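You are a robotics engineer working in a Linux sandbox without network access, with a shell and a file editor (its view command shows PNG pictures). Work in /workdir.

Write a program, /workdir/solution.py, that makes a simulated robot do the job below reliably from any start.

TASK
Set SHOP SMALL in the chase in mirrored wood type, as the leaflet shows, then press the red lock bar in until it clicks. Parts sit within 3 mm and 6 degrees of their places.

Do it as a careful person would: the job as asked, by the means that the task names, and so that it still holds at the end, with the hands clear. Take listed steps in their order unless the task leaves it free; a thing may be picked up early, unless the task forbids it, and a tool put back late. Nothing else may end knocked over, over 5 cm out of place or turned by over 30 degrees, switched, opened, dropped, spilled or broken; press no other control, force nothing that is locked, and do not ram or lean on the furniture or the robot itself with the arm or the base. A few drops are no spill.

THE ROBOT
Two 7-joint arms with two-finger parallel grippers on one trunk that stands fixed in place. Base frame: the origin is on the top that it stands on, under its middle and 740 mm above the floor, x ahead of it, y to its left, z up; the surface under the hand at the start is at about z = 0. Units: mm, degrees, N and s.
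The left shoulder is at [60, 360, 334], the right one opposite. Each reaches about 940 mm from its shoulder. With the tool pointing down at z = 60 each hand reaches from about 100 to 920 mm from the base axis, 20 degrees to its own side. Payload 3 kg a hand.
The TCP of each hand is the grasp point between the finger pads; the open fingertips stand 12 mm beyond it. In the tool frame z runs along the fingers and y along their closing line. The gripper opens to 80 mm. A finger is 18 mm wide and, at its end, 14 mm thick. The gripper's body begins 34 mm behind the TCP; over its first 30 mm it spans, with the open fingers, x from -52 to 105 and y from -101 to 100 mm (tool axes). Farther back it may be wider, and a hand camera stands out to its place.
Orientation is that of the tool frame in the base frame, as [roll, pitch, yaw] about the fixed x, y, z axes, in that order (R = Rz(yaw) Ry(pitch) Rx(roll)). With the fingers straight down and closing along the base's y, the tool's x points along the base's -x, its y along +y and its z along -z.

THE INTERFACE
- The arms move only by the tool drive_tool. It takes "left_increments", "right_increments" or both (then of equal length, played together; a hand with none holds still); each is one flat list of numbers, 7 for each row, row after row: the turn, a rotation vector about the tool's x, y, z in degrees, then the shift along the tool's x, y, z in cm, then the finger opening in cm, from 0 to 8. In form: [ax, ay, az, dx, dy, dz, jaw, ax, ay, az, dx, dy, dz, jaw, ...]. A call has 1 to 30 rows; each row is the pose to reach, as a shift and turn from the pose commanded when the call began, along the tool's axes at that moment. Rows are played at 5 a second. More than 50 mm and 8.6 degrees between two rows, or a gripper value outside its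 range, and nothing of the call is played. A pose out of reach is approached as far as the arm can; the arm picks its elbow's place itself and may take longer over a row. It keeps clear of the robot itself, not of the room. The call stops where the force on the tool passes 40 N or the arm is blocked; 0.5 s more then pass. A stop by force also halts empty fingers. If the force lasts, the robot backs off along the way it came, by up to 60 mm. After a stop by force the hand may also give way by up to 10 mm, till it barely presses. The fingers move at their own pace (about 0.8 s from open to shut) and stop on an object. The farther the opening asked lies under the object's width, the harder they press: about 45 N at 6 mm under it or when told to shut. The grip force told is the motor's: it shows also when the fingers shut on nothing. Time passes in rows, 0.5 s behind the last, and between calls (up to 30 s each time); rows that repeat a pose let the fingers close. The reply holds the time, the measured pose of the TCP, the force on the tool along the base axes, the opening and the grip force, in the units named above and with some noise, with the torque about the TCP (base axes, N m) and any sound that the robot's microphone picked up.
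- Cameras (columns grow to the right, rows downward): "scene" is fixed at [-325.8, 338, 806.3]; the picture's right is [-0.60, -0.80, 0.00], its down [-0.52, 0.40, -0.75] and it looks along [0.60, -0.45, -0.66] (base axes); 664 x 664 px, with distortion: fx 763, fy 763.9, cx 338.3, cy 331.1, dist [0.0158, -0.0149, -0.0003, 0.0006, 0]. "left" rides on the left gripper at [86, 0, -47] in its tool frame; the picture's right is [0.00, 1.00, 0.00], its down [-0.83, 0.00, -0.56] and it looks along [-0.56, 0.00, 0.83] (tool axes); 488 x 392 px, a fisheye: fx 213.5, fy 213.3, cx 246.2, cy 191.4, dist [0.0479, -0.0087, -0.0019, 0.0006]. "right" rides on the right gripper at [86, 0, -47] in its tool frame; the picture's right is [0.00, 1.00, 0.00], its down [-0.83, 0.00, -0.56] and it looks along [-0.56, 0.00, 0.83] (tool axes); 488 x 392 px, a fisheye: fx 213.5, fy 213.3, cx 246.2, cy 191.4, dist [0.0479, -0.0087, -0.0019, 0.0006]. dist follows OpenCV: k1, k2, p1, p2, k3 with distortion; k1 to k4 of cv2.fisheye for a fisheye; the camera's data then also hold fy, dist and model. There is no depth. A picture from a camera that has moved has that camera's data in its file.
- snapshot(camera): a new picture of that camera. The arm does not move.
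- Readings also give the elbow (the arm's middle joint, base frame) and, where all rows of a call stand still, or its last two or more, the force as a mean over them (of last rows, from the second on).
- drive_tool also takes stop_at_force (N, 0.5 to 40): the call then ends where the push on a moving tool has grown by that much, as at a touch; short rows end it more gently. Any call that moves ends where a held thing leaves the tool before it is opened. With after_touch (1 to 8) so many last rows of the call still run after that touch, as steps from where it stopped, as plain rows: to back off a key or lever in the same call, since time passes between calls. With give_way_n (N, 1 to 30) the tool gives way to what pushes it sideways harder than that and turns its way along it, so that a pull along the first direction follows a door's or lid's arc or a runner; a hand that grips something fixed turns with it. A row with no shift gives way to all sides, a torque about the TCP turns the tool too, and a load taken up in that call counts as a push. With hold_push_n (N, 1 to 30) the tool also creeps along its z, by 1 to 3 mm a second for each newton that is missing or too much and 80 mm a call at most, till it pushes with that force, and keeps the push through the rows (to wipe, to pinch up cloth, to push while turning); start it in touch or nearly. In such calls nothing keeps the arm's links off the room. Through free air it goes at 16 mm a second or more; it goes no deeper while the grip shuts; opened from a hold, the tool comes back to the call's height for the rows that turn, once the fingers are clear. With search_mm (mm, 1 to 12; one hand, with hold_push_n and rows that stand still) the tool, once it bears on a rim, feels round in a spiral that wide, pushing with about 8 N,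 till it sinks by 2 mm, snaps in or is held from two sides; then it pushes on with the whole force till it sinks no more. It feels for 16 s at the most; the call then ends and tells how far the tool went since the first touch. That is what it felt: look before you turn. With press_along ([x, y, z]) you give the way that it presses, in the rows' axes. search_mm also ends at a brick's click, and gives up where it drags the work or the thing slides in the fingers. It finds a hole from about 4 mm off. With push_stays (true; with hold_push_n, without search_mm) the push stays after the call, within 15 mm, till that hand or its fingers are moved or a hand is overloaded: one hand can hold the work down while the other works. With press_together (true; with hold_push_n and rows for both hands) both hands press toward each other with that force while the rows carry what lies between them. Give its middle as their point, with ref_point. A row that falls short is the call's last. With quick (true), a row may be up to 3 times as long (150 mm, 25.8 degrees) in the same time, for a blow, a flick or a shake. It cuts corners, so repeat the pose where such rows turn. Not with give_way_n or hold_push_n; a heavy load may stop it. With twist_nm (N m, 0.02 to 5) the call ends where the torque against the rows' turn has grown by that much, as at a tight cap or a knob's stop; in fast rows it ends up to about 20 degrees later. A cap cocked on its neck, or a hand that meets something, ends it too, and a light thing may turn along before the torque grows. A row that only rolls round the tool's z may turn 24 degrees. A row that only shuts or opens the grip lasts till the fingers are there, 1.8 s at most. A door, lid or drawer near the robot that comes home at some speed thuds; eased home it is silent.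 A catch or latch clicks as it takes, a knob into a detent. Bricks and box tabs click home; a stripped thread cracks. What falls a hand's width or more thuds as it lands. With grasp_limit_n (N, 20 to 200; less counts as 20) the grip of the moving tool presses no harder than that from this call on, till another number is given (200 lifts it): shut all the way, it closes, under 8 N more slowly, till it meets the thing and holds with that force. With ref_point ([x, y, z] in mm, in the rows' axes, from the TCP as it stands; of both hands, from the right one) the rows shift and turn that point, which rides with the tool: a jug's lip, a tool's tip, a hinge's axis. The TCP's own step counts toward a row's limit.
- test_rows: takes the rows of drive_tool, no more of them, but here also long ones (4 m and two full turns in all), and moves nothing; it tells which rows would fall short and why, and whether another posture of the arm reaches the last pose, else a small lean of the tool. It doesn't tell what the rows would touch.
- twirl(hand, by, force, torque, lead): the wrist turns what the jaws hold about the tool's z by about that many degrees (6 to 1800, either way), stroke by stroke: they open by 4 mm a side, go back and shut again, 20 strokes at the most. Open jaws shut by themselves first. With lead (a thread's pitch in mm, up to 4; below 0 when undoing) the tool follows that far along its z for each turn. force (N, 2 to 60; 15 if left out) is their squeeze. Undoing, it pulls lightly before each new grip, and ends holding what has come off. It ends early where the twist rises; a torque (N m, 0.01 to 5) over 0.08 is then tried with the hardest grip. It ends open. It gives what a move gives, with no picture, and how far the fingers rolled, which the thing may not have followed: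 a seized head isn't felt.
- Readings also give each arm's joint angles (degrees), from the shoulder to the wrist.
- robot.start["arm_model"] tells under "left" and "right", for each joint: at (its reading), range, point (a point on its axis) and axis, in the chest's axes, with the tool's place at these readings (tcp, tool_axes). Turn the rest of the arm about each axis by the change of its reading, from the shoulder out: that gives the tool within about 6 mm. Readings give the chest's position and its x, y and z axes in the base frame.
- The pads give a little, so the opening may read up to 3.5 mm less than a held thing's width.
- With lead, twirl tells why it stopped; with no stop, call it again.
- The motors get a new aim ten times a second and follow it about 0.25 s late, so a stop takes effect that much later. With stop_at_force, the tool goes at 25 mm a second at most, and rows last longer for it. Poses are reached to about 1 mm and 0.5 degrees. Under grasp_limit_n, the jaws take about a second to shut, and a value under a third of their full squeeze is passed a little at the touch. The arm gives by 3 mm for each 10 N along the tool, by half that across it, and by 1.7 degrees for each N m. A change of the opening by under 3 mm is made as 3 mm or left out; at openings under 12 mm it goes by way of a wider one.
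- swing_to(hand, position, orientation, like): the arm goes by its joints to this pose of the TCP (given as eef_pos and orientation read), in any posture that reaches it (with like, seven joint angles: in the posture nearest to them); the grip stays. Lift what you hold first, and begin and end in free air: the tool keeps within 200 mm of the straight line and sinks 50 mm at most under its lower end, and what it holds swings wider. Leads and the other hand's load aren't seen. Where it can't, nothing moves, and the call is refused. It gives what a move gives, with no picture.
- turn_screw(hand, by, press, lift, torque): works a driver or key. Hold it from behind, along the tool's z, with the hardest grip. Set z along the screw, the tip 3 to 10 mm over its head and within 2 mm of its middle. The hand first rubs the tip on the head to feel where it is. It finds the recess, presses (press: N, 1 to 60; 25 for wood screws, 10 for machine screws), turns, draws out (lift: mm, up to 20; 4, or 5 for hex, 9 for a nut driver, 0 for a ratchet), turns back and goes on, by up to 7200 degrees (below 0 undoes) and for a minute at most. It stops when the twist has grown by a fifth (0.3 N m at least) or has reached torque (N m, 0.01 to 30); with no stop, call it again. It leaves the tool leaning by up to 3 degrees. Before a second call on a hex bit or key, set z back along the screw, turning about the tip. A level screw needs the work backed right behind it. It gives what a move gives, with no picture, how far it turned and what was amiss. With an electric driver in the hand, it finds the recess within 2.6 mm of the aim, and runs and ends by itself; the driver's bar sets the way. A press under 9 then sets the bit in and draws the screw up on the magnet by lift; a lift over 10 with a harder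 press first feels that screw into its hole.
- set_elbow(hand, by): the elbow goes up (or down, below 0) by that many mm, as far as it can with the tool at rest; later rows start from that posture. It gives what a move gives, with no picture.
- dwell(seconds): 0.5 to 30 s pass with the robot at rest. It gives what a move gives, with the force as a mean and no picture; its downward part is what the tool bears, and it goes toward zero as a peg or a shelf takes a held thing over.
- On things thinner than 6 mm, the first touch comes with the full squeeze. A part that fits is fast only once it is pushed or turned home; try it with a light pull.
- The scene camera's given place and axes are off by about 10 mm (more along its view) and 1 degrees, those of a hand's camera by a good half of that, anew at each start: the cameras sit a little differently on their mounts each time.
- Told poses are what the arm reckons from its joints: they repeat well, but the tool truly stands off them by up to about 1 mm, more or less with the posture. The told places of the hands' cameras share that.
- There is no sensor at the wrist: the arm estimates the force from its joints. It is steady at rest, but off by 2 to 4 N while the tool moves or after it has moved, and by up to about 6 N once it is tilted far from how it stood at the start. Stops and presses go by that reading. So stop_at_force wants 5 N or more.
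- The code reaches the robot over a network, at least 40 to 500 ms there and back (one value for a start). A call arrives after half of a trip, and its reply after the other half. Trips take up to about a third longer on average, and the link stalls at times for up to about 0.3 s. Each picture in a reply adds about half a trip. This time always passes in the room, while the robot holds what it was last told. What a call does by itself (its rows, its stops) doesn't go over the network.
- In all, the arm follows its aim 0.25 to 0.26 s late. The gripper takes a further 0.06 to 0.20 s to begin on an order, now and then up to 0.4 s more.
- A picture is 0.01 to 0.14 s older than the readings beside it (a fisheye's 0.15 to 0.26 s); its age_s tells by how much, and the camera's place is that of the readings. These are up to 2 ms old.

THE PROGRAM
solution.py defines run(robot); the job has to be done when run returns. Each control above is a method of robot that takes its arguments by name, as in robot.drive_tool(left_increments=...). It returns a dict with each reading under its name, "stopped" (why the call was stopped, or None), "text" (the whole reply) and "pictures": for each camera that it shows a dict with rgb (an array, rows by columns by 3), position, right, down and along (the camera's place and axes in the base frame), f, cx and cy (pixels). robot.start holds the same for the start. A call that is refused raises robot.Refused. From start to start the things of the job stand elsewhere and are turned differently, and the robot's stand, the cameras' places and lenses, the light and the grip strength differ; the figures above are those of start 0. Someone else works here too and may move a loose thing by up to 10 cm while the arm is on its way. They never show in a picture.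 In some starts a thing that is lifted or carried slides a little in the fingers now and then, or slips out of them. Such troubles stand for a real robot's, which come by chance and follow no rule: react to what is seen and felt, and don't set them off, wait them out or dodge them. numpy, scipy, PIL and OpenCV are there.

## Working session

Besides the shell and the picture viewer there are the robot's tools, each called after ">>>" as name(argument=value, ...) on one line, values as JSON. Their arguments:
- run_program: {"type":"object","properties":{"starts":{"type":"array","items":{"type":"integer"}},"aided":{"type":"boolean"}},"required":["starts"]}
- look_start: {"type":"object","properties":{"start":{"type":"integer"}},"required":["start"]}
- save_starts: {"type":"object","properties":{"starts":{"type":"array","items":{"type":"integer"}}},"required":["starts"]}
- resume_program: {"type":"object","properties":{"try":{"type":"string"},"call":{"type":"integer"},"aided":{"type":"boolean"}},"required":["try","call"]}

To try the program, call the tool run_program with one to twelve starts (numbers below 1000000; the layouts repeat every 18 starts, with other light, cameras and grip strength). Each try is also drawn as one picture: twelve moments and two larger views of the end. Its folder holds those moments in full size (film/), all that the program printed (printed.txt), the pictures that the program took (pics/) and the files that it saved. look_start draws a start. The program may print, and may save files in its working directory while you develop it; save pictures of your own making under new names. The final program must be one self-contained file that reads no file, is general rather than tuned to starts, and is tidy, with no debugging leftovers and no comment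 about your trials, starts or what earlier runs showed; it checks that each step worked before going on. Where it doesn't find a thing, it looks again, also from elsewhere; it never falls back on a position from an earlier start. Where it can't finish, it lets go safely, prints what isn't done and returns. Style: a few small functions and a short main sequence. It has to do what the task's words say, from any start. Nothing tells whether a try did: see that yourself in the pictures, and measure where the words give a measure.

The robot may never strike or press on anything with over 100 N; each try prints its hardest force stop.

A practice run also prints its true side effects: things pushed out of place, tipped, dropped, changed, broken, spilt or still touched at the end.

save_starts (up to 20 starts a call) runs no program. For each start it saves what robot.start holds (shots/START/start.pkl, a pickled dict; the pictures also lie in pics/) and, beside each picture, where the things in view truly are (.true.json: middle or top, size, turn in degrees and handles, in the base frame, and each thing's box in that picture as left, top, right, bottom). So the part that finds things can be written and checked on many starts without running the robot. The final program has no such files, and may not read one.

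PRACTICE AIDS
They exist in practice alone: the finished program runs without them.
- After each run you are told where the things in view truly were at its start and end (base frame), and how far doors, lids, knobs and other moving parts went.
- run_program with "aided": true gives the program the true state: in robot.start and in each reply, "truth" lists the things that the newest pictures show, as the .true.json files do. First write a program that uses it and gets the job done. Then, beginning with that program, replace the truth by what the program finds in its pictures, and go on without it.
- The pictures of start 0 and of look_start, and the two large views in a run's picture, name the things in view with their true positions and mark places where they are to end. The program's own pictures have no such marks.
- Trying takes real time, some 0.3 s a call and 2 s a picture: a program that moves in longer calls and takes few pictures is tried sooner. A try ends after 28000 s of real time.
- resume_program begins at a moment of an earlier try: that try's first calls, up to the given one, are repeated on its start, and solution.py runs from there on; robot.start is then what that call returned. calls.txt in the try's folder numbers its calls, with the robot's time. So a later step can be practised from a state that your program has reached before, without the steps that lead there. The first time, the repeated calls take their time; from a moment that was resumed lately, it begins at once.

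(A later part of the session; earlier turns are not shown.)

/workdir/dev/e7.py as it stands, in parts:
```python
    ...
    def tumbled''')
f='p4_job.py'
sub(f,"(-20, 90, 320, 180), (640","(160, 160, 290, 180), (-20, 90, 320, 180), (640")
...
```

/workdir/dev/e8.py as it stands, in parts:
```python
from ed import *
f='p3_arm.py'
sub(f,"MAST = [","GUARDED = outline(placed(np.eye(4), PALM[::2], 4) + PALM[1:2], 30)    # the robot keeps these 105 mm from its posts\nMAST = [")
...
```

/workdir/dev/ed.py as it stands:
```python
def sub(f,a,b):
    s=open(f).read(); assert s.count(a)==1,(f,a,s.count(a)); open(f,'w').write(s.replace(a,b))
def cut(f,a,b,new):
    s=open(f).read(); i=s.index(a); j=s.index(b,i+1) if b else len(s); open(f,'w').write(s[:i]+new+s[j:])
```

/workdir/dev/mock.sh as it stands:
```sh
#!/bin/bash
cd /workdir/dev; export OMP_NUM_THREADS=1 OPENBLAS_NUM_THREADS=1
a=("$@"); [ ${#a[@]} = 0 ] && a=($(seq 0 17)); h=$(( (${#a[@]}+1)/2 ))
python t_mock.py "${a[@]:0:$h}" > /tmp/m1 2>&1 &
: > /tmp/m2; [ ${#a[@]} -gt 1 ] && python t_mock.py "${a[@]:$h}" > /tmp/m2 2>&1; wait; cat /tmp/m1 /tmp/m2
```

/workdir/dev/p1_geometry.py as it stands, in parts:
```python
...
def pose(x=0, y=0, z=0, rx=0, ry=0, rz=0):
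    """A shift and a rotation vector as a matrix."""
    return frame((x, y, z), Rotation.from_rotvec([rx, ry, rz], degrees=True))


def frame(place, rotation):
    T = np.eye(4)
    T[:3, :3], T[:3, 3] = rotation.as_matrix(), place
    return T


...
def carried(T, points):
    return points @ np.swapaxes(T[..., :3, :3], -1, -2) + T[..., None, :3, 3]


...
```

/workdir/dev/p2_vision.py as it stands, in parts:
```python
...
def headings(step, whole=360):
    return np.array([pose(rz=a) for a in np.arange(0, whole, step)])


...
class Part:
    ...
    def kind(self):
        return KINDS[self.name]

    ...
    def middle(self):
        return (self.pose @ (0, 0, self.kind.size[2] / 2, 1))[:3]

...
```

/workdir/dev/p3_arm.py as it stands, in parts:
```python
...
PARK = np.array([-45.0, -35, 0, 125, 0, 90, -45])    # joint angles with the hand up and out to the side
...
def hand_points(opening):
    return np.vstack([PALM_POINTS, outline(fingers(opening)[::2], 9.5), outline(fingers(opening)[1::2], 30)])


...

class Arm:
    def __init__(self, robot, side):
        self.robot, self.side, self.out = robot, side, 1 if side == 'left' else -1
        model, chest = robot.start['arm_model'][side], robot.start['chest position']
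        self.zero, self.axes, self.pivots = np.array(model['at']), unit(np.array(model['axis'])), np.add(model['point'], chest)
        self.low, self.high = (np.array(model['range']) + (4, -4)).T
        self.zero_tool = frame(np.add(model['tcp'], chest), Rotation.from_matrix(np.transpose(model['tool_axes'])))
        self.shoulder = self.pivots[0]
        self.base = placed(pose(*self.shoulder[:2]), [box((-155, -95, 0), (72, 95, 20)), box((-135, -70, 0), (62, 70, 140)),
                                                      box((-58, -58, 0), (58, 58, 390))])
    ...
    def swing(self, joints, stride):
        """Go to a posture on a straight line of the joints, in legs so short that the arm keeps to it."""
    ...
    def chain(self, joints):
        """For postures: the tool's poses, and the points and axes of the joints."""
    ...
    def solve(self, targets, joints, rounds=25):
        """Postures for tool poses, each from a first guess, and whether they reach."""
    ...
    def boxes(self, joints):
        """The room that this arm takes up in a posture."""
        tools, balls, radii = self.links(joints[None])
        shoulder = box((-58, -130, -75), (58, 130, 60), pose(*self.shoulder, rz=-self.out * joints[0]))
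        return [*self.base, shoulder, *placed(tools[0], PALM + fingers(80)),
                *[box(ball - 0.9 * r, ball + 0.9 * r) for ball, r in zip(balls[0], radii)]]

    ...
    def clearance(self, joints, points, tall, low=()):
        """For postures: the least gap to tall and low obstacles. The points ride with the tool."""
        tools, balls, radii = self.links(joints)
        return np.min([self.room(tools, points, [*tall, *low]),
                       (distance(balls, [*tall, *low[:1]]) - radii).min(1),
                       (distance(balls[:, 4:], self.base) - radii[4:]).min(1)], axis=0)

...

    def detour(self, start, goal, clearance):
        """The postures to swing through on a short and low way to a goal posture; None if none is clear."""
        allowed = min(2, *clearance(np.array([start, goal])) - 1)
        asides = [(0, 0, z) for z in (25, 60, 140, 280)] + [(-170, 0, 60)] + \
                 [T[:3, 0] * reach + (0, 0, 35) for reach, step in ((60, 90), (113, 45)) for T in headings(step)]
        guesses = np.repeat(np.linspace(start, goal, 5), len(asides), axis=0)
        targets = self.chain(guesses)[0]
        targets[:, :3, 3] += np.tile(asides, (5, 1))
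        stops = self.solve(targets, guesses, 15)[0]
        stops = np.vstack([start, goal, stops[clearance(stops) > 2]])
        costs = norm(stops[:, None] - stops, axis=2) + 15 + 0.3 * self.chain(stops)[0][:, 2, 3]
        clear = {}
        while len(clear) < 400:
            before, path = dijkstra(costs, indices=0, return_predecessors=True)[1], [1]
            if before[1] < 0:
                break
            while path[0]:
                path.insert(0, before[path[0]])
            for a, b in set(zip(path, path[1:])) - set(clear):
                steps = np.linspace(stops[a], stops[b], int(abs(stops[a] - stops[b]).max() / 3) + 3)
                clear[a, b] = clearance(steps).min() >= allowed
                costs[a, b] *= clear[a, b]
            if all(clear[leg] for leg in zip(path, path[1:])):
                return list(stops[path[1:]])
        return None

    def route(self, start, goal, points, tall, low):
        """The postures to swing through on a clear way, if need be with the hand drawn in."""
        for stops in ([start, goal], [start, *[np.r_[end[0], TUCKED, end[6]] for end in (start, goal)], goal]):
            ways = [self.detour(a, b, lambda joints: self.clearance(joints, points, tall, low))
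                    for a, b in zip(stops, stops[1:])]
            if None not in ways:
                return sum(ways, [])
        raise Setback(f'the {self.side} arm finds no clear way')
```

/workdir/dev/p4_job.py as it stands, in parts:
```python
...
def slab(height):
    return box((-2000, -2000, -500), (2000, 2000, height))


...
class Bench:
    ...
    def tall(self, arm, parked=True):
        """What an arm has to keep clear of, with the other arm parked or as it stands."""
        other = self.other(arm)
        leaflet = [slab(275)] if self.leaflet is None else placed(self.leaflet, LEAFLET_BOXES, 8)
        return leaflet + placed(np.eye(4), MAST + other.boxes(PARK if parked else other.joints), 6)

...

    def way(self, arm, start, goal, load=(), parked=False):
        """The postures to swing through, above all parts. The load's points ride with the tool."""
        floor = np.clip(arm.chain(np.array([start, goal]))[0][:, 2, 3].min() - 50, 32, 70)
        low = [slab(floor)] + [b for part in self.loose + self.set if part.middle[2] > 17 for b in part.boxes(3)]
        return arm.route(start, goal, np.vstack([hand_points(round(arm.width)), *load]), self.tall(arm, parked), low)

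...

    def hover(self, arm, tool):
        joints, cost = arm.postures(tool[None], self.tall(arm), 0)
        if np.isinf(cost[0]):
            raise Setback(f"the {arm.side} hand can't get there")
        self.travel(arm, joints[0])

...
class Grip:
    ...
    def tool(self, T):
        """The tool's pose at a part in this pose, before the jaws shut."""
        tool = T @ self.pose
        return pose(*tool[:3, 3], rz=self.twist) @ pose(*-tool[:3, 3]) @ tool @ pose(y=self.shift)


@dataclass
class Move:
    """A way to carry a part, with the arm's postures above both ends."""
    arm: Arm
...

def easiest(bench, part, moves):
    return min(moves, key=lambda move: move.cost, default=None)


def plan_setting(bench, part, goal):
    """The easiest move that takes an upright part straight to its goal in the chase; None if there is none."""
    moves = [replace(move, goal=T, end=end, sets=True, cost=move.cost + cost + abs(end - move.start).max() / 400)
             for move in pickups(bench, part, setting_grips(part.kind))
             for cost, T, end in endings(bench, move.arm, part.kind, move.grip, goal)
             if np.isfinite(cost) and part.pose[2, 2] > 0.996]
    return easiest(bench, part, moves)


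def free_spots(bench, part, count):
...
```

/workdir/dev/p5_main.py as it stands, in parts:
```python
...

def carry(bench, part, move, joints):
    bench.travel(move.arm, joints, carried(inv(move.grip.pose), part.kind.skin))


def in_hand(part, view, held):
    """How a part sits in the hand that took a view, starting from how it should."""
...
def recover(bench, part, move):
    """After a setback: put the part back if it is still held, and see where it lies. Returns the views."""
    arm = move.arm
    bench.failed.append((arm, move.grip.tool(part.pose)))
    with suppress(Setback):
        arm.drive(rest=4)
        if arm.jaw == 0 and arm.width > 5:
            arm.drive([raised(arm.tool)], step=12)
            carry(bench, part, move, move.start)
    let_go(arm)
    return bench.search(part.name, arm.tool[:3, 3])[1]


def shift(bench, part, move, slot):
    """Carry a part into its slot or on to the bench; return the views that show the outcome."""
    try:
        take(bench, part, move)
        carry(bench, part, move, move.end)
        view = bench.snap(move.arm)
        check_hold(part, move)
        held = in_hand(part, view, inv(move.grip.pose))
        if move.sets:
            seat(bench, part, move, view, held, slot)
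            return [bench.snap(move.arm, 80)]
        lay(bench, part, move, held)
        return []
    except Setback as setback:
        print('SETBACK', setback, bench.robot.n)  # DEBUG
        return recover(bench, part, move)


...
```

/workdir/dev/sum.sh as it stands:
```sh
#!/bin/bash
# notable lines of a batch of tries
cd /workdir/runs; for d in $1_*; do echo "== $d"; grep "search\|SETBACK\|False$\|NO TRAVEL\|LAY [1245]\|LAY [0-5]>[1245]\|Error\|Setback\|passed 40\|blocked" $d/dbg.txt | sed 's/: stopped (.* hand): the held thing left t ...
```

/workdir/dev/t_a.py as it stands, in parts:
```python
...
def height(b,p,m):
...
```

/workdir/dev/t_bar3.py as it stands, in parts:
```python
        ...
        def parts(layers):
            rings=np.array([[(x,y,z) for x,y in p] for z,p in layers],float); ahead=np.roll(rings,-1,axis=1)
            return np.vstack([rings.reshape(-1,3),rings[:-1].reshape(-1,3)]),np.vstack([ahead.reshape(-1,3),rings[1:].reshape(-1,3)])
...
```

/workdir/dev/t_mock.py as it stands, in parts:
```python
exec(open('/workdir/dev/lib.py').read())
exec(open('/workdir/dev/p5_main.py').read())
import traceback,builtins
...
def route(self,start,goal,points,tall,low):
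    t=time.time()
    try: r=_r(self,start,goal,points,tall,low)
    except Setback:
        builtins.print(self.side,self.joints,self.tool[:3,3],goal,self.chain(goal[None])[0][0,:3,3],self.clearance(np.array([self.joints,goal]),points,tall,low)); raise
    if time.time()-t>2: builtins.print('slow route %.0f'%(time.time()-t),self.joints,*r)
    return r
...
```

```bash
cd /workdir/dev; python - <<'E'
exec(open('/workdir/dev/ed.py').read())
cut('p3_arm.py',"    def detour(self","    def route(",'''    def height(self, joints):
        return self.chain(joints)[0][:, 2, 3]

    def detour(self, start, goal, clearance):
        """The postures to swing through on a short and low way to a goal posture; None if none is clear."""
        allowed = min(2, *clearance(np.array([start, goal])) - 1)
        asides = [(0, 0, z) for z in (10, 25, 60, 140, 280)] + [(-170, 0, 60)] + \\
                 [T[:3, 0] * reach + (0, 0, 35) for reach, step in ((60, 90), (113, 45)) for T in headings(step)]
        guesses = np.repeat(np.linspace(start, goal, 5), len(asides), axis=0)
        targets = self.chain(guesses)[0]
        targets[:, 2, 3] = np.repeat(np.linspace(*targets[[0, -1], 2, 3], 5), len(asides))
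        targets[:, :3, 3] += np.tile(asides, (5, 1))
        stops = self.solve(targets, guesses, 15)[0]
        stops = np.vstack([start, goal, stops[clearance(stops) > 2]])
        costs, tried = norm(stops[:, None] - stops, axis=2) + 15 + 0.3 * self.height(stops), set()
        while len(tried) < 400:
            before, path = dijkstra(costs, indices=0, return_predecessors=True)[1], [1]
            if before[1] < 0:
                break
            while path[0]:
                path.insert(0, before[path[0]])
            legs = set(zip(path, path[1:]))
            if legs <= tried:
                return list(stops[path[1:]])
            for a, b in legs - tried:
                steps = between(stops[a], stops[b])
                heights = self.height(steps)
                costs[a, b] += heights.max() - heights[[0, -1]].max()
                costs[a, b] *= clearance(steps).min() >= allowed
            tried |= legs
        return None

''')
sub('p3_arm.py','''class Arm:
''','''def between(start, goal):
    """Postures on a straight line of the joints."""
    return np.linspace(start, goal, int(abs(goal - start).max() / 3) + 3)


class Arm:
''')
cut('p4_job.py',"    def way(self","    def hover(",'''    def way(self, arm, start, goal, points, parked, but=None):
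        """The postures to swing through, above all parts. The points ride with the tool."""
        floor = np.clip(arm.height(np.array([start, goal])).min() - 50, 32, 70)
        standing = [b for part in self.loose + self.set if part is not but and part.middle[2] > 17 for b in part.boxes(3)]
        return arm.route(start, goal, points, self.tall(arm, parked), [slab(floor), *standing])

    def travel(self, arm, joints, load=None):
        """Swing an arm to a posture, with the other arm out of its way."""
        other = self.other(arm)
        if not other.parked and joints is not PARK:
            self.travel(other, PARK)
        for stop in self.way(arm, arm.joints, joints, hand_points(round(arm.width)) if load is None else load, False):
            arm.swing(stop, 50 if load is None else 25)
        arm.parked = joints is PARK

''')
sub('p4_job.py','''        return pose(*tool[:3, 3], rz=self.twist) @ pose(*-tool[:3, 3]) @ tool @ pose(y=self.shift)
''','''        return pose(*tool[:3, 3], rz=self.twist) @ pose(*-tool[:3, 3]) @ tool @ pose(y=self.shift)

    def load(self, kind):
        """Points on the hand and on the part that it holds, in the tool frame."""
        return np.vstack([hand_points(self.width), carried(inv(self.pose), kind.skin)])
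''')
cut('p4_job.py',"def easiest(","def plan_setting(",'''def easiest(bench, part, moves):
    """The best of some moves; None if there is none. A high way costs more, as a part that slips out bounces far."""
    rated = []
    for move in sorted(moves, key=lambda move: move.cost)[:12]:
        if all(move.cost < other.cost - 0.3 for other in rated):
            with suppress(Setback):
                stops = bench.way(move.arm, move.start, move.end, move.grip.load(part.kind), True, part)
                top = max(move.arm.height(between(a, b)).max() for a, b in zip([move.start, *stops], stops))
                rated.append(replace(move, cost=move.cost + max(0, top - 110) / 40))
    return min(rated, key=lambda move: move.cost, default=None)


''')
sub('p5_main.py','''def carry(bench, part, move, joints):
    bench.travel(move.arm, joints, carried(inv(move.grip.pose), part.kind.skin))


''','')
sub('p5_main.py',"carry(bench, part, move, move.start)","bench.travel(arm, move.start, move.grip.load(part.kind))")
sub('p5_main.py',"carry(bench, part, move, move.end)","bench.travel(move.arm, move.end, move.grip.load(part.kind))")
E
sed -i 's/if time.time()-t>2:/if time.time()-t>12:/' t_mock.py; (time ./mock.sh) > /tmp/mock.out 2>&1; cat /tmp/mock.out
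```

```text
Still running in the background as job /tmp/bash_jobs.1000/443a2756903e (pid 10282).
```

```bash
cat /tmp/mock.out
```

```text
0 12 Sl-1 Hl-1 Ol-1 Pl-1 blr2 stl*0>0:0 stl-2 Sr-1 Ml*0>0:0 Ml-2 Al-2 Lr-2 Lr-1 bar*3>3:5 bar*3>0:4 bar-1 | 61 swings 3532 deg 84s
1 12 Sr-2 Hr-2 Or-2 Pr-1 bll*0>0:1 bll-2 str3 Sl*0>0:2 Sl-2 Ml*0>0:-0 Ml-2 Ar-2 Lr-2 Lr-1 bal*3>0:4 bar-2 | 50 swings 3602 deg 102s
2 12 Sr-2 Hl4 Or*0>0:1 Or-2 Pr-1 blr-2 stl*0>0:1 stl-1 Sl-2 Ml-1 Ar-1 Lr-2 Lr-2 bal*3>3:5 bar*3>0:4 bar-2 | 51 swings 3556 deg 37s
3 12 Sl*0>0:-0 Sl-2 Hl-1 Or-2 Pl-1 blr-2 stl-2 Sr-1 Mr-2 Al-2 Lr-2 Lr-2 bal*3>3:5 bal*3>0:3 bar-2 | 57 swings 3780 deg 44s
4 12 Sr*0>0:3(15,0) Sr-2 Hr-2 Or-1 Pr*0>0:-0 Pr-2 blr4 stl-1 Sr-1 Mr-2 Al5 Lr-2 Lr-1 bar*3>0:5 bar-2 | 45 swings 3271 deg 71s
5 12 Sr-1 Hl5 Or-2 Pl-1 bll-1 stl-2 Sl3 Ml-2 Ar-2 Lr-2 Lr-2 bar*3>0:4 bal-2 | 42 swings 3500 deg 47s
6 12 Sr*0>0:-0 Sr-2 Hr-2 Or-2 Pr-1 bll-2 stl-1 Sr*0>0:2 Sr-1 Mr-1 Al*0>0:0 Al-2 Lr*0>0:6(15,0) Lr-2 Ll-0 bal*3>3:6 bal*3>0:3 bar-2 | 58 swings 3884 deg 70s
7 12 Sr-2 Hl3 Ol*0>0:-1 Ol-2 Pr-0 blr-2 str-2 Sr-1 Ml-1 Ar*0>0:1 Ar-2 Lr-2 Ll-2 bal*3>3:4 bal*3>0:4 ^130 ^130 bar-2 | 49 swings 3415 deg 52s
8 12 Sl-2 Hr-2 Or*0>0:2 Or-2 Pl*0>0:0 Pl-1 bll*0>0:0 bll-1 str*0>0:4 str-1 Sl-0 Mr*0>0:1 Ml-2 Al*0>0:-1 Al-2 Ll*0>0:2 Ll-2 Ll*0>0:-0 Ll-2 bal*3>3:5 bal*3>0:4 bar-1 | 67 swings 4942 deg 87s
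9 12 Sr*0>0:-0 Sr-2 Hr-2 Or*0>0:3 Or-2 Pr-1 bll-2 stl*0>0:2(0,-12) str-2 Sr*0>0:-0 Sr-1 Ml*0>0:1 Ml-2 Al5 Lr-2 Lr-1 bal*3>0:5 bar-2 | 57 swings 3783 deg 98s
10 12 Sl-2 Hl-2 Or*0>0:-1 Or-2 Pr-1 blr-2 stl-2 Sr-2 Ml-2 Al-2 Lr*0>0:2 Lr-2 Lr*0>0:8 Lr-2 bar*3>3:5 bar*3>0:4 bal-2 | 52 swings 3446 deg 53s
11 12 Sl*0>0:-0 Sl*0>0:1 Sl-2 Hr*0>0:9 ^349 ^349 ^349 Hl-2 Ol*0>0:-0 Ol-2 Pr*0>0:0 Pl-2 bll-1 str*0>0:5 str6 Sl-2 Ml*0>0:3(-15,0) Ml-1 Al*0>0:1 Al-2 Ll*0>0:1 Ll-2 Lr*0>0:4(15,0) Ll-1 bar*3>3:6 bar*3>3:6 bar*3>0:6 bar6 | 97 swings 6235 deg 435s
12 12 Sl-1 Hr-2 Or-2 Pl-1 bll*0>0:2 bll-2 str-2 Sr*0>0:0 Sr-2 Ml-1 Ar-2 Lr-1 Lr*0>0:3 Lr-2 bal*3>0:4 ^130 ^130 bar-2 | 48 swings 3502 deg 66s
13 12 Sl-2 Hr-2 Or*0>0:-0 Or-2 Pr-2 bll-2 stl-1 Sl-2 Ml-1 Al*0>0:0 Al-2 Lr-1 Ll-1 bal*3>3:6 bar*3>0:4 bar-1 | 53 swings 3409 deg 40s
14 12 Sr-2 Hr-2 Ol4 Pl-1 bll-1 str*0>0:3 str-2 Sr*0>0:1 Sr-1 Mr-1 Al-2 Lr*0>0:1 Lr-2 Lr-1 bal*3>3:5 bal*3>0:4 bar-2 | 55 swings 3973 deg 52s
15 12 Sr*0>0:-0 Sr-1 Hr-1 Or-1 Pl-1 blr3 str1 Sr*0>0:6(-15,-12) Sl-1 Ml-2 Al*0>0:2 Al-1 Ll-1 Ll*0>0:0 Ll-1 bar*3>0:4 bal-2 | 61 swings 4152 deg 58s
16 12 Sr-2 Hl-1 Ol2 Pl-2 bll-2 stl-2 Sl4 Ml-1 Al-1 Lr-2 Lr*0>0:2 Lr-2 bal*3>3:4 bal*3>0:4 bal-2 | 48 swings 3650 deg 68s
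17 12 Sr-2 Hr*0>0:1 Hr-2 Or*0>0:2 Or-2 Pl-2 bll-1 stl-1 Sl-2 Ml*0>0:1 Ml-2 Al-1 Ll-2 Lr-1 bal*3>3:6 bal*3>0:4 ^130 ^130 bar-2 | 52 swings 3744 deg 67s

real	15m37.702s
user	25m20.358s
sys	0m3.973s
```

```bash
cd /workdir/dev; ./mk.sh p1_geometry.py p2_vision.py p3_arm.py p4_job.py p5_main.py dbg.py x_job.py; df -h /workdir | tail -1; du -sh /workdir/runs
```

```text
built
/dev/vda        252G  6.0G   76G   8% /
4.5G	/workdir/runs
```

>>> run_program(starts=[29,39,40,41,42,43,44,45,46,47,48,49], aided=true)

```text
start 29: the program ran to its end; ended at 2039 s after 897 calls; force stops 0; side effects: none; picture: runs/034_start29/film.png
truly, at the start (base frame, mm): type letter s middle [111.0, -208.0, 12.0], turned -126.0 degrees; type letter o middle [312.0, -36.0, 12.0], turned -47.0 degrees; type letter p middle [166.0, 158.0, 12.0], turned 63.0 degrees; type letter s middle [224.0, -21.0, 12.0], turned 30.0 degrees; type letter m middle [24.0, -96.0, 12.0], turned 36.0 degrees; type letter a middle [132.0, 15.0, 12.0], turned -7.0 degrees; type letter l middle [118.0, -73.0, 12.0], turned 142.0 degrees; type letter l middle [20.0, 191.0, 12.0], turned -130.0 degrees; spacing block middle [428.0, -173.0, 9.0], turned 9.0 degrees; spacing strip middle [244.0, -332.0, 9.0], turned -43.0 degrees; lock bar middle [305.0, -471.0, 10.0], turned -126.0 degrees; type setting leaflet middle [452.0, 28.0, 133.0], turned -45.0 degrees
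truly, at the end (base frame, mm): type letter s middle [333.0, -168.0, 18.0], turned -45.0 degrees; type letter h middle [314.0, -149.0, 18.0], turned -45.0 degrees; type letter o middle [295.0, -130.0, 18.0], turned -45.0 degrees; type letter p middle [278.0, -113.0, 18.0], turned -45.0 degrees; type letter s middle [296.0, -204.0, 18.0], turned -45.0 degrees; type letter m middle [275.0, -184.0, 18.0], turned -45.0 degrees; type letter a middle [251.0, -160.0, 18.0], turned -45.0 degrees; type letter l middle [233.0, -142.0, 18.0], turned -45.0 degrees; type letter l middle [219.0, -128.0, 18.0], turned -45.0 degrees; spacing block middle [259.0, -95.0, 15.0], turned -45.0 degrees; spacing strip middle [276.0, -148.0, 15.0], turned 135.0 degrees; lock bar middle [235.0, -189.0, 24.0], turned 135.0 degrees; type setting leaflet middle [452.0, 28.0, 133.0], turned -45.0 degrees
DONE
cpu 613 searches 7

start 39: the program ran to its end; ended at 802 s after 434 calls; force stops 0; side effects: none; picture: runs/034_start39/film.png
truly, at the start (base frame, mm): type letter s middle [514.0, 273.0, 12.0], turned 50.0 degrees; type letter h middle [426.0, 333.0, 12.0], turned -21.0 degrees; type letter o middle [233.0, 119.0, 12.0], turned 73.0 degrees; type letter p middle [398.0, 412.0, 12.0], turned -52.0 degrees; type letter s middle [280.0, 316.0, 12.0], turned -180.0 degrees; type letter m middle [424.0, 228.0, 12.0], turned 159.0 degrees; type letter a middle [197.0, -70.0, 12.0], turned 30.0 degrees; type letter l middle [259.0, 245.0, 12.0], turned -173.0 degrees; type letter l middle [343.0, 157.0, 12.0], turned -178.0 degrees; spacing block middle [478.0, -306.0, 9.0], turned -125.0 degrees; spacing strip middle [395.0, -265.0, 9.0], turned -84.0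 degrees; lock bar middle [167.0, -191.0, 10.0], turned -50.0 degrees; type setting leaflet middle [615.0, -8.0, 133.0], turned -89.0 degrees
truly, at the end (base frame, mm): type letter s middle [417.0, -54.0, 18.0], turned 90.0 degrees; type letter h middle [417.0, -28.0, 18.0], turned -90.0 degrees; type letter o middle [417.0, -1.0, 18.0], turned 90.0 degrees; type letter p middle [417.0, 24.0, 18.0], turned -90.0 degrees; type letter s middle [364.0, -54.0, 18.0], turned 90.0 degrees; type letter m middle [364.0, -24.0, 18.0], turned -90.0 degrees; type letter a middle [364.0, 9.0, 18.0], turned -90.0 degrees; type letter l middle [364.0, 55.0, 18.0], turned -90.0 degrees; type letter l middle [364.0, 35.0, 18.0], turned -90.0 degrees; spacing block middle [416.0, 50.0, 15.0], turned -90.0 degrees; spacing strip middle [390.0, -1.0, 15.0], turned -90.0 degrees; lock bar middle [333.0, 0.0, 24.0], turned -90.0 degrees; type setting leaflet middle [615.0, -8.0, 133.0], turned -89.0 degrees
DONE
cpu 55 searches 0

start 40: the program ran to its end; ended at 771 s after 418 calls; force stops 0; side effects: none; picture: runs/034_start40/film.png
truly, at the start (base frame, mm): type letter s middle [88.0, 73.0, 12.0], turned 98.0 degrees; type letter h middle [386.0, 73.0, 12.0], turned 58.0 degrees; type letter o middle [211.0, -34.0, 12.0], turned 163.0 degrees; type letter p middle [440.0, 185.0, 12.0], turned -140.0 degrees; type letter s middle [314.0, 244.0, 12.0], turned 87.0 degrees; type letter m middle [210.0, 62.0, 12.0], turned -25.0 degrees; type letter a middle [252.0, 331.0, 12.0], turned 140.0 degrees; type letter l middle [379.0, 362.0, 12.0], turned -152.0 degrees; type letter l middle [243.0, 133.0, 12.0], turned -87.0 degrees; spacing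 block middle [247.0, -439.0, 9.0], turned 4.0 degrees; spacing strip middle [192.0, -203.0, 9.0], turned -98.0 degrees; lock bar middle [439.0, -285.0, 10.0], turned 105.0 degrees; type setting leaflet middle [596.0, -9.0, 133.0], turned -91.0 degrees
truly, at the end (base frame, mm): type letter s middle [366.0, -104.0, 18.0], turned 90.0 degrees; type letter h middle [366.0, -78.0, 18.0], turned 90.0 degrees; type letter o middle [366.0, -51.0, 18.0], turned 90.0 degrees; type letter p middle [366.0, -26.0, 18.0], turned -90.0 degrees; type letter s middle [314.0, -104.0, 18.0], turned 90.0 degrees; type letter m middle [314.0, -74.0, 18.0], turned -90.0 degrees; type letter a middle [314.0, -40.0, 18.0], turned -90.0 degrees; type letter l middle [315.0, 6.0, 18.0], turned -90.0 degrees; type letter l middle [314.0, -15.0, 18.0], turned -90.0 degrees; spacing block middle [367.0, 0.0, 15.0], turned -90.0 degrees; spacing strip middle [340.0, -51.0, 15.0], turned -90.0 degrees; lock bar middle [283.0, -50.0, 24.0], turned -90.0 degrees; type setting leaflet middle [596.0, -9.0, 133.0], turned -91.0 degrees
DONE
cpu 82 searches 0

start 41: the program ran to its end; ended at 710 s after 394 calls; force stops 0; side effects: none; picture: runs/034_start41/film.png
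truly, at the start (base frame, mm): type letter s middle [297.0, 439.0, 12.0], turned -145.0 degrees; type letter h middle [214.0, 299.0, 12.0], turned 157.0 degrees; type letter o middle [326.0, 296.0, 12.0], turned 122.0 degrees; type letter p middle [195.0, 14.0, 12.0], turned 121.0 degrees; type letter s middle [374.0, 368.0, 12.0], turned -33.0 degrees; type letter m middle [466.0, 146.0, 12.0], turned -22.0 degrees; type letter a middle [239.0, 132.0, 12.0], turned -10.0 degrees; type letter l middle [292.0, 124.0, 12.0], turned 165.0 degrees; type letter l middle [272.0, 38.0, 12.0], turned 0.0 degrees; spacing block middle [562.0, -235.0, 9.0], turned -78.0 degrees; spacing strip middle [447.0, -170.0, 9.0], turned 40.0 degrees; lock bar middle [332.0, -166.0, 10.0], turned 102.0 degrees; type setting leaflet middle [648.0, 55.0, 133.0], turned -91.0 degrees
truly, at the end (base frame, mm): type letter s middle [364.0, -54.0, 18.0], turned 90.0 degrees; type letter h middle [416.0, -28.0, 18.0], turned -90.0 degrees; type letter o middle [417.0, -1.0, 18.0], turned 90.0 degrees; type letter p middle [417.0, 24.0, 18.0], turned -90.0 degrees; type letter s middle [416.0, -54.0, 18.0], turned -90.0 degrees; type letter m middle [364.0, -24.0, 18.0], turned -90.0 degrees; type letter a middle [364.0, 9.0, 18.0], turned -90.0 degrees; type letter l middle [364.0, 55.0, 18.0], turned -90.0 degrees; type letter l middle [364.0, 35.0, 18.0], turned -90.0 degrees; spacing block middle [417.0, 50.0, 15.0], turned -90.0 degrees; spacing strip middle [390.0, 0.0, 15.0], turned 90.0 degrees; lock bar middle [333.0, 0.0, 24.0], turned -90.0 degrees; type setting leaflet middle [648.0, 55.0, 133.0], turned -91.0 degrees
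DONE
cpu 61 searches 0

start 42: the program ran to its end; ended at 975 s after 523 calls; force stops 0; side effects: none; picture: runs/034_start42/film.png
truly, at the start (base frame, mm): type letter s middle [172.0, 192.0, 12.0], turned 61.0 degrees; type letter h middle [296.0, 286.0, 12.0], turned 75.0 degrees; type letter o middle [364.0, 109.0, 12.0], turned 53.0 degrees; type letter p middle [172.0, 70.0, 12.0], turned 171.0 degrees; type letter s middle [103.0, 232.0, 12.0], turned -149.0 degrees; type letter m middle [270.0, 79.0, 12.0], turned -4.0 degrees; type letter a middle [121.0, -66.0, 12.0], turned 129.0 degrees; type letter l middle [189.0, 367.0, 12.0], turned -23.0 degrees; type letter l middle [376.0, 414.0, 12.0], turned 111.0 degrees; spacing block middle [285.0, -234.0, 9.0], turned 109.0 degrees; spacing strip middle [333.0, -342.0, 9.0], turned -83.0 degrees; lock bar middle [83.0, -219.0, 10.0], turned -69.0 degrees; type setting leaflet middle [591.0, -35.0, 133.0], turned -90.0 degrees
truly, at the end (base frame, mm): type letter s middle [367.0, -104.0, 18.0], turned 90.0 degrees; type letter h middle [367.0, -78.0, 18.0], turned 90.0 degrees; type letter o middle [367.0, -51.0, 18.0], turned 90.0 degrees; type letter p middle [367.0, -26.0, 18.0], turned -90.0 degrees; type letter s middle [315.0, -104.0, 18.0], turned 90.0 degrees; type letter m middle [314.0, -74.0, 18.0], turned -90.0 degrees; type letter a middle [314.0, -41.0, 18.0], turned -90.0 degrees; type letter l middle [314.0, -14.0, 18.0], turned -90.0 degrees; type letter l middle [314.0, 6.0, 18.0], turned -90.0 degrees; spacing block middle [367.0, 0.0, 15.0], turned 90.0 degrees; spacing strip middle [340.0, -51.0, 15.0], turned -90.0 degrees; lock bar middle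 [283.0, -50.0, 24.0], turned -90.0 degrees; type setting leaflet middle [591.0, -35.0, 133.0], turned -90.0 degrees
DONE
cpu 108 searches 2

start 43: the program ran to its end; ended at 778 s after 443 calls; force stops 0; side effects: none; picture: runs/034_start43/film.png
truly, at the start (base frame, mm): type letter s middle [421.0, 323.0, 12.0], turned 109.0 degrees; type letter h middle [279.0, 340.0, 12.0], turned -67.0 degrees; type letter o middle [461.0, 220.0, 12.0], turned -104.0 degrees; type letter p middle [153.0, 78.0, 12.0], turned 157.0 degrees; type letter s middle [491.0, 11.0, 12.0], turned -161.0 degrees; type letter m middle [584.0, 316.0, 12.0], turned 52.0 degrees; type letter a middle [184.0, 263.0, 12.0], turned 134.0 degrees; type letter l middle [530.0, 373.0, 12.0], turned -3.0 degrees; type letter l middle [340.0, 232.0, 12.0], turned 9.0 degrees; spacing block middle [474.0, -342.0, 9.0], turned -126.0 degrees; spacing strip middle [421.0, -236.0, 9.0], turned -106.0 degrees; lock bar middle [207.0, -94.0, 10.0], turned 95.0 degrees; type setting leaflet middle [646.0, 21.0, 133.0], turned -87.0 degrees
truly, at the end (base frame, mm): type letter s middle [364.0, -54.0, 18.0], turned 90.0 degrees; type letter h middle [416.0, -28.0, 18.0], turned 90.0 degrees; type letter o middle [417.0, -1.0, 18.0], turned -90.0 degrees; type letter p middle [417.0, 23.0, 18.0], turned -90.0 degrees; type letter s middle [416.0, -54.0, 18.0], turned 90.0 degrees; type letter m middle [364.0, -24.0, 18.0], turned -90.0 degrees; type letter a middle [365.0, 10.0, 18.0], turned -90.0 degrees; type letter l middle [364.0, 56.0, 18.0], turned -90.0 degrees; type letter l middle [364.0, 36.0, 18.0], turned -90.0 degrees; spacing block middle [417.0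, 50.0, 15.0], turned -90.0 degrees; spacing strip middle [391.0, 1.0, 15.0], turned -90.0 degrees; lock bar middle [333.0, 0.0, 24.0], turned 90.0 degrees; type setting leaflet middle [646.0, 21.0, 133.0], turned -87.0 degrees
DONE
cpu 68 searches 2

start 44: the program ran to its end; ended at 1104 s after 567 calls; force stops 0; side effects: none; picture: runs/034_start44/film.png
truly, at the start (base frame, mm): type letter s middle [205.0, 75.0, 12.0], turned 105.0 degrees; type letter h middle [307.0, 204.0, 12.0], turned 6.0 degrees; type letter o middle [112.0, 207.0, 12.0], turned 156.0 degrees; type letter p middle [466.0, 298.0, 12.0], turned -161.0 degrees; type letter s middle [318.0, 36.0, 12.0], turned 87.0 degrees; type letter m middle [99.0, 77.0, 12.0], turned 32.0 degrees; type letter a middle [168.0, -60.0, 12.0], turned -125.0 degrees; type letter l middle [445.0, -48.0, 12.0], turned 150.0 degrees; type letter l middle [417.0, 212.0, 12.0], turned -84.0 degrees; spacing block middle [467.0, -225.0, 9.0], turned 110.0 degrees; spacing strip middle [197.0, -436.0, 9.0], turned 110.0 degrees; lock bar middle [270.0, -266.0, 10.0], turned -121.0 degrees; type setting leaflet middle [582.0, 37.0, 133.0], turned -90.0 degrees
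truly, at the end (base frame, mm): type letter s middle [314.0, -154.0, 18.0], turned 90.0 degrees; type letter h middle [367.0, -128.0, 18.0], turned -90.0 degrees; type letter o middle [367.0, -101.0, 18.0], turned 90.0 degrees; type letter p middle [367.0, -76.0, 18.0], turned -90.0 degrees; type letter s middle [367.0, -154.0, 18.0], turned 90.0 degrees; type letter m middle [314.0, -124.0, 18.0], turned -90.0 degrees; type letter a middle [314.0, -90.0, 18.0], turned -90.0 degrees; type letter l middle [314.0, -64.0, 18.0], turned -90.0 degrees; type letter l middle [314.0, -44.0, 18.0], turned -90.0 degrees; spacing block middle [366.0, -50.0, 15.0], turned 90.0 degrees; spacing strip middle [340.0, -100.0, 15.0], turned 90.0 degrees; lock bar middle [283.0, -100.0, 24.0], turned -90.0 degrees; type setting leaflet middle [582.0, 37.0, 133.0], turned -90.0 degrees
DONE
cpu 132 searches 1

start 45: the program ran to its end; ended at 1031 s after 471 calls; force stops 0; side effects: none; picture: runs/034_start45/film.png
truly, at the start (base frame, mm): type letter s middle [223.0, 225.0, 12.0], turned 41.0 degrees; type letter h middle [342.0, 140.0, 12.0], turned -112.0 degrees; type letter o middle [192.0, 315.0, 12.0], turned 133.0 degrees; type letter p middle [420.0, 183.0, 12.0], turned 133.0 degrees; type letter s middle [138.0, 78.0, 12.0], turned -16.0 degrees; type letter m middle [571.0, 208.0, 12.0], turned -103.0 degrees; type letter a middle [294.0, 366.0, 12.0], turned 157.0 degrees; type letter l middle [260.0, 92.0, 12.0], turned 46.0 degrees; type letter l middle [381.0, 333.0, 12.0], turned 109.0 degrees; spacing block middle [278.0, -237.0, 9.0], turned 2.0 degrees; spacing strip middle [432.0, -143.0, 9.0], turned 89.0 degrees; lock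 bar middle [191.0, -183.0, 10.0], turned -116.0 degrees; type setting leaflet middle [601.0, -48.0, 133.0], turned -89.0 degrees
truly, at the end (base frame, mm): type letter s middle [314.0, -104.0, 18.0], turned 90.0 degrees; type letter h middle [366.0, -78.0, 18.0], turned -90.0 degrees; type letter o middle [366.0, -51.0, 18.0], turned 90.0 degrees; type letter p middle [366.0, -26.0, 18.0], turned -90.0 degrees; type letter s middle [366.0, -104.0, 18.0], turned -90.0 degrees; type letter m middle [314.0, -74.0, 18.0], turned -90.0 degrees; type letter a middle [314.0, -40.0, 18.0], turned -90.0 degrees; type letter l middle [314.0, -14.0, 18.0], turned -90.0 degrees; type letter l middle [314.0, 6.0, 18.0], turned -90.0 degrees; spacing block middle [367.0, 0.0, 15.0], turned 90.0 degrees; spacing strip middle [340.0, -50.0, 15.0], turned 90.0 degrees; lock bar middle [283.0, -50.0, 24.0], turned -90.0 degrees; type setting leaflet middle [601.0, -48.0, 133.0], turned -89.0 degrees
DONE
cpu 112 searches 0

start 46: the program ran to its end; ended at 909 s after 488 calls; force stops 0; side effects: none; picture: runs/034_start46/film.png
truly, at the start (base frame, mm): type letter s middle [350.0, 199.0, 12.0], turned -142.0 degrees; type letter h middle [458.0, 127.0, 12.0], turned 35.0 degrees; type letter o middle [226.0, 234.0, 12.0], turned 71.0 degrees; type letter p middle [507.0, -114.0, 12.0], turned -172.0 degrees; type letter s middle [250.0, -78.0, 12.0], turned 66.0 degrees; type letter m middle [461.0, 380.0, 12.0], turned 101.0 degrees; type letter a middle [185.0, -41.0, 12.0], turned 155.0 degrees; type letter l middle [172.0, 399.0, 12.0], turned 158.0 degrees; type letter l middle [176.0, 301.0, 12.0], turned 60.0 degrees; spacing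 block middle [408.0, -164.0, 9.0], turned 94.0 degrees; spacing strip middle [390.0, -275.0, 9.0], turned 138.0 degrees; lock bar middle [278.0, 24.0, 11.0], turned 90.0 degrees; type setting leaflet middle [645.0, -1.0, 133.0], turned -90.0 degrees
truly, at the end (base frame, mm): type letter s middle [347.0, -54.0, 18.0], turned -90.0 degrees; type letter h middle [416.0, -28.0, 18.0], turned 90.0 degrees; type letter o middle [417.0, -1.0, 18.0], turned 90.0 degrees; type letter p middle [417.0, 23.0, 18.0], turned -90.0 degrees; type letter s middle [416.0, -54.0, 18.0], turned 90.0 degrees; type letter m middle [347.0, -24.0, 18.0], turned -90.0 degrees; type letter a middle [345.0, 9.0, 18.0], turned -90.0 degrees; type letter l middle [189.0, 394.0, 10.0], turned -94.0 degrees; type letter l middle [346.0, 34.0, 18.0], turned -90.0 degrees; spacing block middle [417.0, 49.0, 15.0], turned 90.0 degrees; spacing strip middle [390.0, -1.0, 15.0], turned 90.0 degrees; lock bar middle [278.0, 24.0, 11.0], turned 90.0 degrees
FAILED Setback('there is no way to grip the L')
cpu 133 searches 14

start 47: the program ran to its end; ended at 1540 s after 762 calls; force stops 0; side effects: none; picture: runs/034_start47/film.png
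truly, at the start (base frame, mm): type letter s middle [111.0, -208.0, 12.0], turned -126.0 degrees; type letter h middle [-79.0, -186.0, 12.0], turned 173.0 degrees; type letter o middle [312.0, -36.0, 12.0], turned -47.0 degrees; type letter p middle [166.0, 158.0, 12.0], turned 63.0 degrees; type letter s middle [224.0, -21.0, 12.0], turned 30.0 degrees; type letter m middle [24.0, -96.0, 12.0], turned 36.0 degrees; type letter a middle [132.0, 15.0, 12.0], turned -7.0 degrees; type letter l middle [118.0, -73.0, 12.0], turned 142.0 degrees; type letter l middle [20.0, 191.0, 12.0], turned -130.0 degrees; spacing block middle [428.0, -173.0, 9.0], turned 9.0 degrees; spacing strip middle [244.0, -332.0, 9.0], turned -43.0 degrees; lock bar middle [305.0, -471.0, 10.0], turned -126.0 degrees; type setting leaflet middle [452.0, 28.0, 133.0], turned -45.0 degrees
truly, at the end (base frame, mm): type letter s middle [296.0, -204.0, 18.0], turned -45.0 degrees; type letter h middle [314.0, -149.0, 18.0], turned -45.0 degrees; type letter o middle [295.0, -130.0, 18.0], turned -45.0 degrees; type letter p middle [278.0, -113.0, 18.0], turned -45.0 degrees; type letter s middle [333.0, -168.0, 18.0], turned -45.0 degrees; type letter m middle [275.0, -184.0, 18.0], turned -45.0 degrees; type letter a middle [251.0, -160.0, 18.0], turned -45.0 degrees; type letter l middle [233.0, -141.0, 18.0], turned -45.0 degrees; type letter l middle [218.0, -127.0, 18.0], turned -45.0 degrees; spacing block middle [259.0, -95.0, 15.0], turned -45.0 degrees; spacing strip middle [276.0, -148.0, 15.0], turned 135.0 degrees; lock bar middle [235.0, -189.0, 24.0], turned 135.0 degrees; type setting leaflet middle [452.0, 28.0, 133.0], turned -45.0 degrees
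DONE
cpu 534 searches 2

start 48: the program ran to its end; ended at 789 s after 442 calls; force stops 0; side effects: none; picture: runs/034_start48/film.png
truly, at the start (base frame, mm): type letter s middle [313.0, 362.0, 12.0], turned 98.0 degrees; type letter h middle [180.0, 179.0, 12.0], turned 90.0 degrees; type letter o middle [319.0, 271.0, 12.0], turned -144.0 degrees; type letter p middle [464.0, 336.0, 12.0], turned 162.0 degrees; type letter s middle [503.0, -43.0, 12.0], turned -176.0 degrees; type letter m middle [412.0, 434.0, 12.0], turned 172.0 degrees; type letter a middle [256.0, 149.0, 12.0], turned -63.0 degrees; type letter l middle [250.0, -41.0, 12.0], turned 176.0 degrees; spacing block middle [241.0, -354.0, 9.0], turned -92.0 degrees; spacing strip middle [433.0, -340.0, 9.0], turned -128.0 degrees; lock bar middle [218.0, -208.0, 10.0], turned 60.0 degrees; type setting leaflet middle [637.0, 12.0, 133.0], turned -87.0 degrees
truly, at the end (base frame, mm): type letter s middle [364.0, -54.0, 18.0], turned 90.0 degrees; type letter h middle [416.0, -28.0, 18.0], turned 90.0 degrees; type letter o middle [416.0, -1.0, 18.0], turned -90.0 degrees; type letter p middle [417.0, 24.0, 18.0], turned -90.0 degrees; type letter s middle [416.0, -54.0, 18.0], turned -90.0 degrees; type letter m middle [364.0, -24.0, 18.0], turned -90.0 degrees; type letter a middle [364.0, 9.0, 18.0], turned -90.0 degrees; type letter l middle [364.0, 56.0, 18.0], turned -90.0 degrees; type letter l middle [365.0, 36.0, 18.0], turned -90.0 degrees; spacing block middle [417.0, 50.0, 15.0], turned -90.0 degrees; spacing strip middle [390.0, 0.0, 15.0], turned -90.0 degrees; lock bar middle [333.0, 0.0, 24.0], turned -90.0 degrees; type setting leaflet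 middle [637.0, 12.0, 133.0], turned -87.0 degrees
DONE
cpu 90 searches 1

start 49: the program ran to its end; ended at 798 s after 428 calls; force stops 0; side effects: none; picture: runs/034_start49/film.png
truly, at the start (base frame, mm): type letter s middle [353.0, 89.0, 12.0], turned 123.0 degrees; type letter h middle [341.0, 207.0, 12.0], turned -8.0 degrees; type letter o middle [447.0, -70.0, 12.0], turned -75.0 degrees; type letter p middle [279.0, 60.0, 12.0], turned -118.0 degrees; type letter s middle [507.0, 324.0, 12.0], turned -79.0 degrees; type letter m middle [160.0, -174.0, 12.0], turned 6.0 degrees; type letter a middle [137.0, -30.0, 12.0], turned -112.0 degrees; type letter l middle [465.0, 151.0, 12.0], turned -14.0 degrees; type letter l middle [270.0, 152.0, 12.0], turned 50.0 degrees; spacing block middle [281.0, -285.0, 9.0], turned 117.0 degrees; spacing strip middle [407.0, -355.0, 9.0], turned 166.0 degrees; lock bar middle [229.0, -348.0, 10.0], turned 5.0 degrees; type setting leaflet middle [589.0, -100.0, 133.0], turned -90.0 degrees
truly, at the end (base frame, mm): type letter s middle [366.0, -154.0, 18.0], turned 90.0 degrees; type letter h middle [366.0, -128.0, 18.0], turned -90.0 degrees; type letter o middle [366.0, -101.0, 18.0], turned -90.0 degrees; type letter p middle [366.0, -76.0, 18.0], turned -90.0 degrees; type letter s middle [314.0, -154.0, 18.0], turned -90.0 degrees; type letter m middle [314.0, -124.0, 18.0], turned -90.0 degrees; type letter a middle [314.0, -91.0, 18.0], turned -90.0 degrees; type letter l middle [314.0, -44.0, 18.0], turned -90.0 degrees; type letter l middle [314.0, -65.0, 18.0], turned -90.0 degrees; spacing block middle [366.0, -50.0, 15.0], turned 90.0 degrees; spacing strip middle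 [340.0, -100.0, 15.0], turned -90.0 degrees; lock bar middle [283.0, -100.0, 24.0], turned -90.0 degrees; type setting leaflet middle [589.0, -100.0, 133.0], turned -90.0 degrees
DONE
cpu 59 searches 0
```

```bash
cd /workdir/dev; ./sum.sh 034
```

```text
== 034_start29
SETBACK the S slipped out 84
#100 search S [ 375.  -344.4  100. ] 4 v 14 S(379.9,-351.4,11.5 y-86.9 r300 s0.96) rest 0 true [([380.0, -352.0, 12.0], -87.0, 0), ([439.0, -284.0, 12.0], 45.0, 0)]
SETBACK the H slipped out 180
#196 search H [ 450.4 -271.   100.1] 4 v 30 H(457.2,-264.8,11.5 y39.2 r300 s0.96) rest 0 true [([457.0, -265.0, 12.0], 39.0, 0)]
SETBACK the M slipped out 441
#455 search M [ 25.9 -98.1  99.6] 3 v 62 M(26.8,-97.5,11.5 y20.5 r300 s0.95) rest 0 true [([27.0, -98.0, 12.0], 21.0, 0)]
SETBACK the A slipped out 507
#524 search A [ 363.9 -313.2   99.9] 4 v 72 A(368.2,-293.7,11.5 y-5.2 r300 s0.78) rest 0 true [([368.0, -294.0, 12.0], -5.0, 0)]
NO TRAVEL the right hand fell short
SETBACK the right hand fell short 597
#642 search L [ 24.1 178.2  76.6] 4 v 86 L(28.0,182.4,11.5 y-129.7 r300 s0.99) rest 0 true [([28.0, 182.0, 12.0], -130.0, 0)]
SETBACK the right hand fell short 650
#693 search L [ 27.5 183.9  64.7] 4 v 91 L(27.5,182.8,11.5 y-129.8 r300 s0.95) rest 0 true [([28.0, 183.0, 12.0], -130.0, 0)]
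SETBACK the bar slipped out 787
#803 search bar [ 495.1 -340.8   99.9] 4 v 106 bar(501.9,-346.8,10.0 y-133.7 r0 s0.88) rest 3 true [([502.0, -347.0, 10.0], -134.0, 90)]
== 034_start39
== 034_start40
== 034_start41
== 034_start42
SETBACK the left arm didn't arrive DROP 181
#197 search strip [ 326.6 -206.7   99.8] 4 v 28 strip(328.7,-241.0,9.0 y95.7 r300 s0.94) rest 0 true [([328.0, -241.0, 9.0], -84.0, 0)]
SETBACK the S slipped out 259
#274 search S [296.1 -98.   99.8] 4 v 41 S(296.8,-97.6,17.5 y89.6 r0 s0.85) rest 0 true [([366.0, -104.0, 18.0], 90.0, 0), ([296.0, -98.0, 18.0], 89.0, 0)]
== 034_start43
#112 search O [460.4 221.1  11.5] 4 v 17 O(526.2,282.1,11.5 y-112.6 r300 s0.96) rest 0 true [([527.0, 282.0, 12.0], -113.0, 0)]
set L [-0.7  3.4 -0.2] 0.93 False
#362 search L [346.2  35.2  17.5] 4 v 54 L(349.6,36.8,17.5 y-90.1 r0 s0.93) rest 0 true [([347.0, 56.0, 18.0], -90.0, 0), ([350.0, 35.0, 18.0], -90.0, 0)]
== 034_start44
SETBACK the right arm didn't arrive DROP 218
#240 search strip [ 365.6 -286.3   99.2] 4 v 32 strip(397.3,-273.4,5.0 y-116.8 r0 s0.87) rest 4 true [([397.0, -273.0, 5.0], 63.0, 90)]
#243 take strip(397.3,-273.4,5.0 y-116.8 r0 s0.87) right 6.9 lean 30 0 0 LAY 4>1 [ 350.4 -460.    65. ] w18
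#260 take strip(359.4,-460.0,65.0 y0.0 r400 s1.00) right 4.6 lean 52 0 0 LAY 1>0 [330.6 110.    0. ] w10
== 034_start45
== 034_start46
#156 search block [ 408.9 -164.3    9. ] 4 v 24 block(408.1,-164.4,9.0 y93.6 r300 s0.80) rest 0 true [([408.0, -164.0, 9.0], 94.0, 0)]
SETBACK the L slipped out 334
#345 search L [183.8 394.6 100.3] 2 v 53 L(188.4,394.4,10.0 y90.6 r0 s0.89) rest 1 true [([189.0, 394.0, 10.0], -94.0, 90)]
#357 search L [188.4 394.4  10. ] 3 v 55 L(188.1,394.8,10.0 y89.9 r0 s0.88) rest 1 true [([189.0, 394.0, 10.0], -94.0, 90)]
#367 search L [188.1 394.8  10. ] 2 v 58 L(188.4,394.5,10.0 y90.1 r0 s0.92) rest 1 true [([189.0, 394.0, 10.0], -94.0, 90)]
#379 search L [188.4 394.5  10. ] 3 v 60 L(188.5,394.9,10.0 y89.6 r0 s0.89) rest 1 true [([189.0, 394.0, 10.0], -94.0, 90)]
#391 search L [188.5 394.9  10. ] 3 v 63 L(188.5,394.9,10.0 y89.9 r0 s0.89) rest 1 true [([189.0, 394.0, 10.0], -94.0, 90)]
#403 search L [188.5 394.9  10. ] 3 v 66 L(188.4,394.8,10.0 y89.8 r0 s0.89) rest 1 true [([189.0, 394.0, 10.0], -94.0, 90)]
#415 search L [188.4 394.8  10. ] 3 v 69 L(188.3,394.8,10.0 y90.2 r0 s0.89) rest 1 true [([189.0, 394.0, 10.0], -94.0, 90)]
#427 search L [188.3 394.8  10. ] 3 v 72 L(188.2,394.8,10.0 y89.8 r0 s0.88) rest 1 true [([189.0, 394.0, 10.0], -94.0, 90)]
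#439 search L [188.2 394.8  10. ] 3 v 75 L(188.2,394.7,10.0 y89.7 r0 s0.90) rest 1 true [([189.0, 394.0, 10.0], -94.0, 90)]
#451 search L [188.2 394.7  10. ] 3 v 78 L(188.5,394.8,10.0 y90.0 r0 s0.89) rest 1 true [([189.0, 394.0, 10.0], -94.0, 90)]
#463 search L [188.5 394.8  10. ] 3 v 81 L(188.7,394.9,10.0 y90.2 r0 s0.88) rest 1 true [([189.0, 394.0, 10.0], -94.0, 90)]
#475 search L [188.7 394.9  10. ] 3 v 84 L(188.5,394.8,10.0 y90.1 r0 s0.90) rest 1 true [([189.0, 394.0, 10.0], -94.0, 90)]
#487 search L [188.5 394.8  10. ] 3 v 87 L(188.5,394.8,10.0 y89.7 r0 s0.87) rest 1 true [([189.0, 394.0, 10.0], -94.0, 90)]
    raise Setback(f'there is no way to grip the {name}')
<run_path>.Setback: there is no way to grip the L
== 034_start47
NO TRAVEL the right hand fell short
SETBACK the right hand fell short 505
#545 search L [ 15.4 186.2  80.1] 4 v 68 L(20.0,190.3,11.5 y-130.1 r300 s0.96) rest 0 true [([20.0, 191.0, 12.0], -130.0, 0)]
SETBACK the bar wasn't gripped 623
#650 search bar [ 301.2 -468.5  100. ] 4 v 81 bar(306.0,-471.1,10.0 y-126.1 r0 s0.70) rest 3 true [([306.0, -472.0, 10.0], -126.0, 90)]
== 034_start48
SETBACK the left arm didn't arrive DROP 53
#68 search S [484.1 -46.4 100.7] 4 v 11 S(490.7,-43.9,11.5 y-176.8 r300 s0.92) rest 0 true [([491.0, -44.0, 12.0], -177.0, 0)]
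== 034_start49
```

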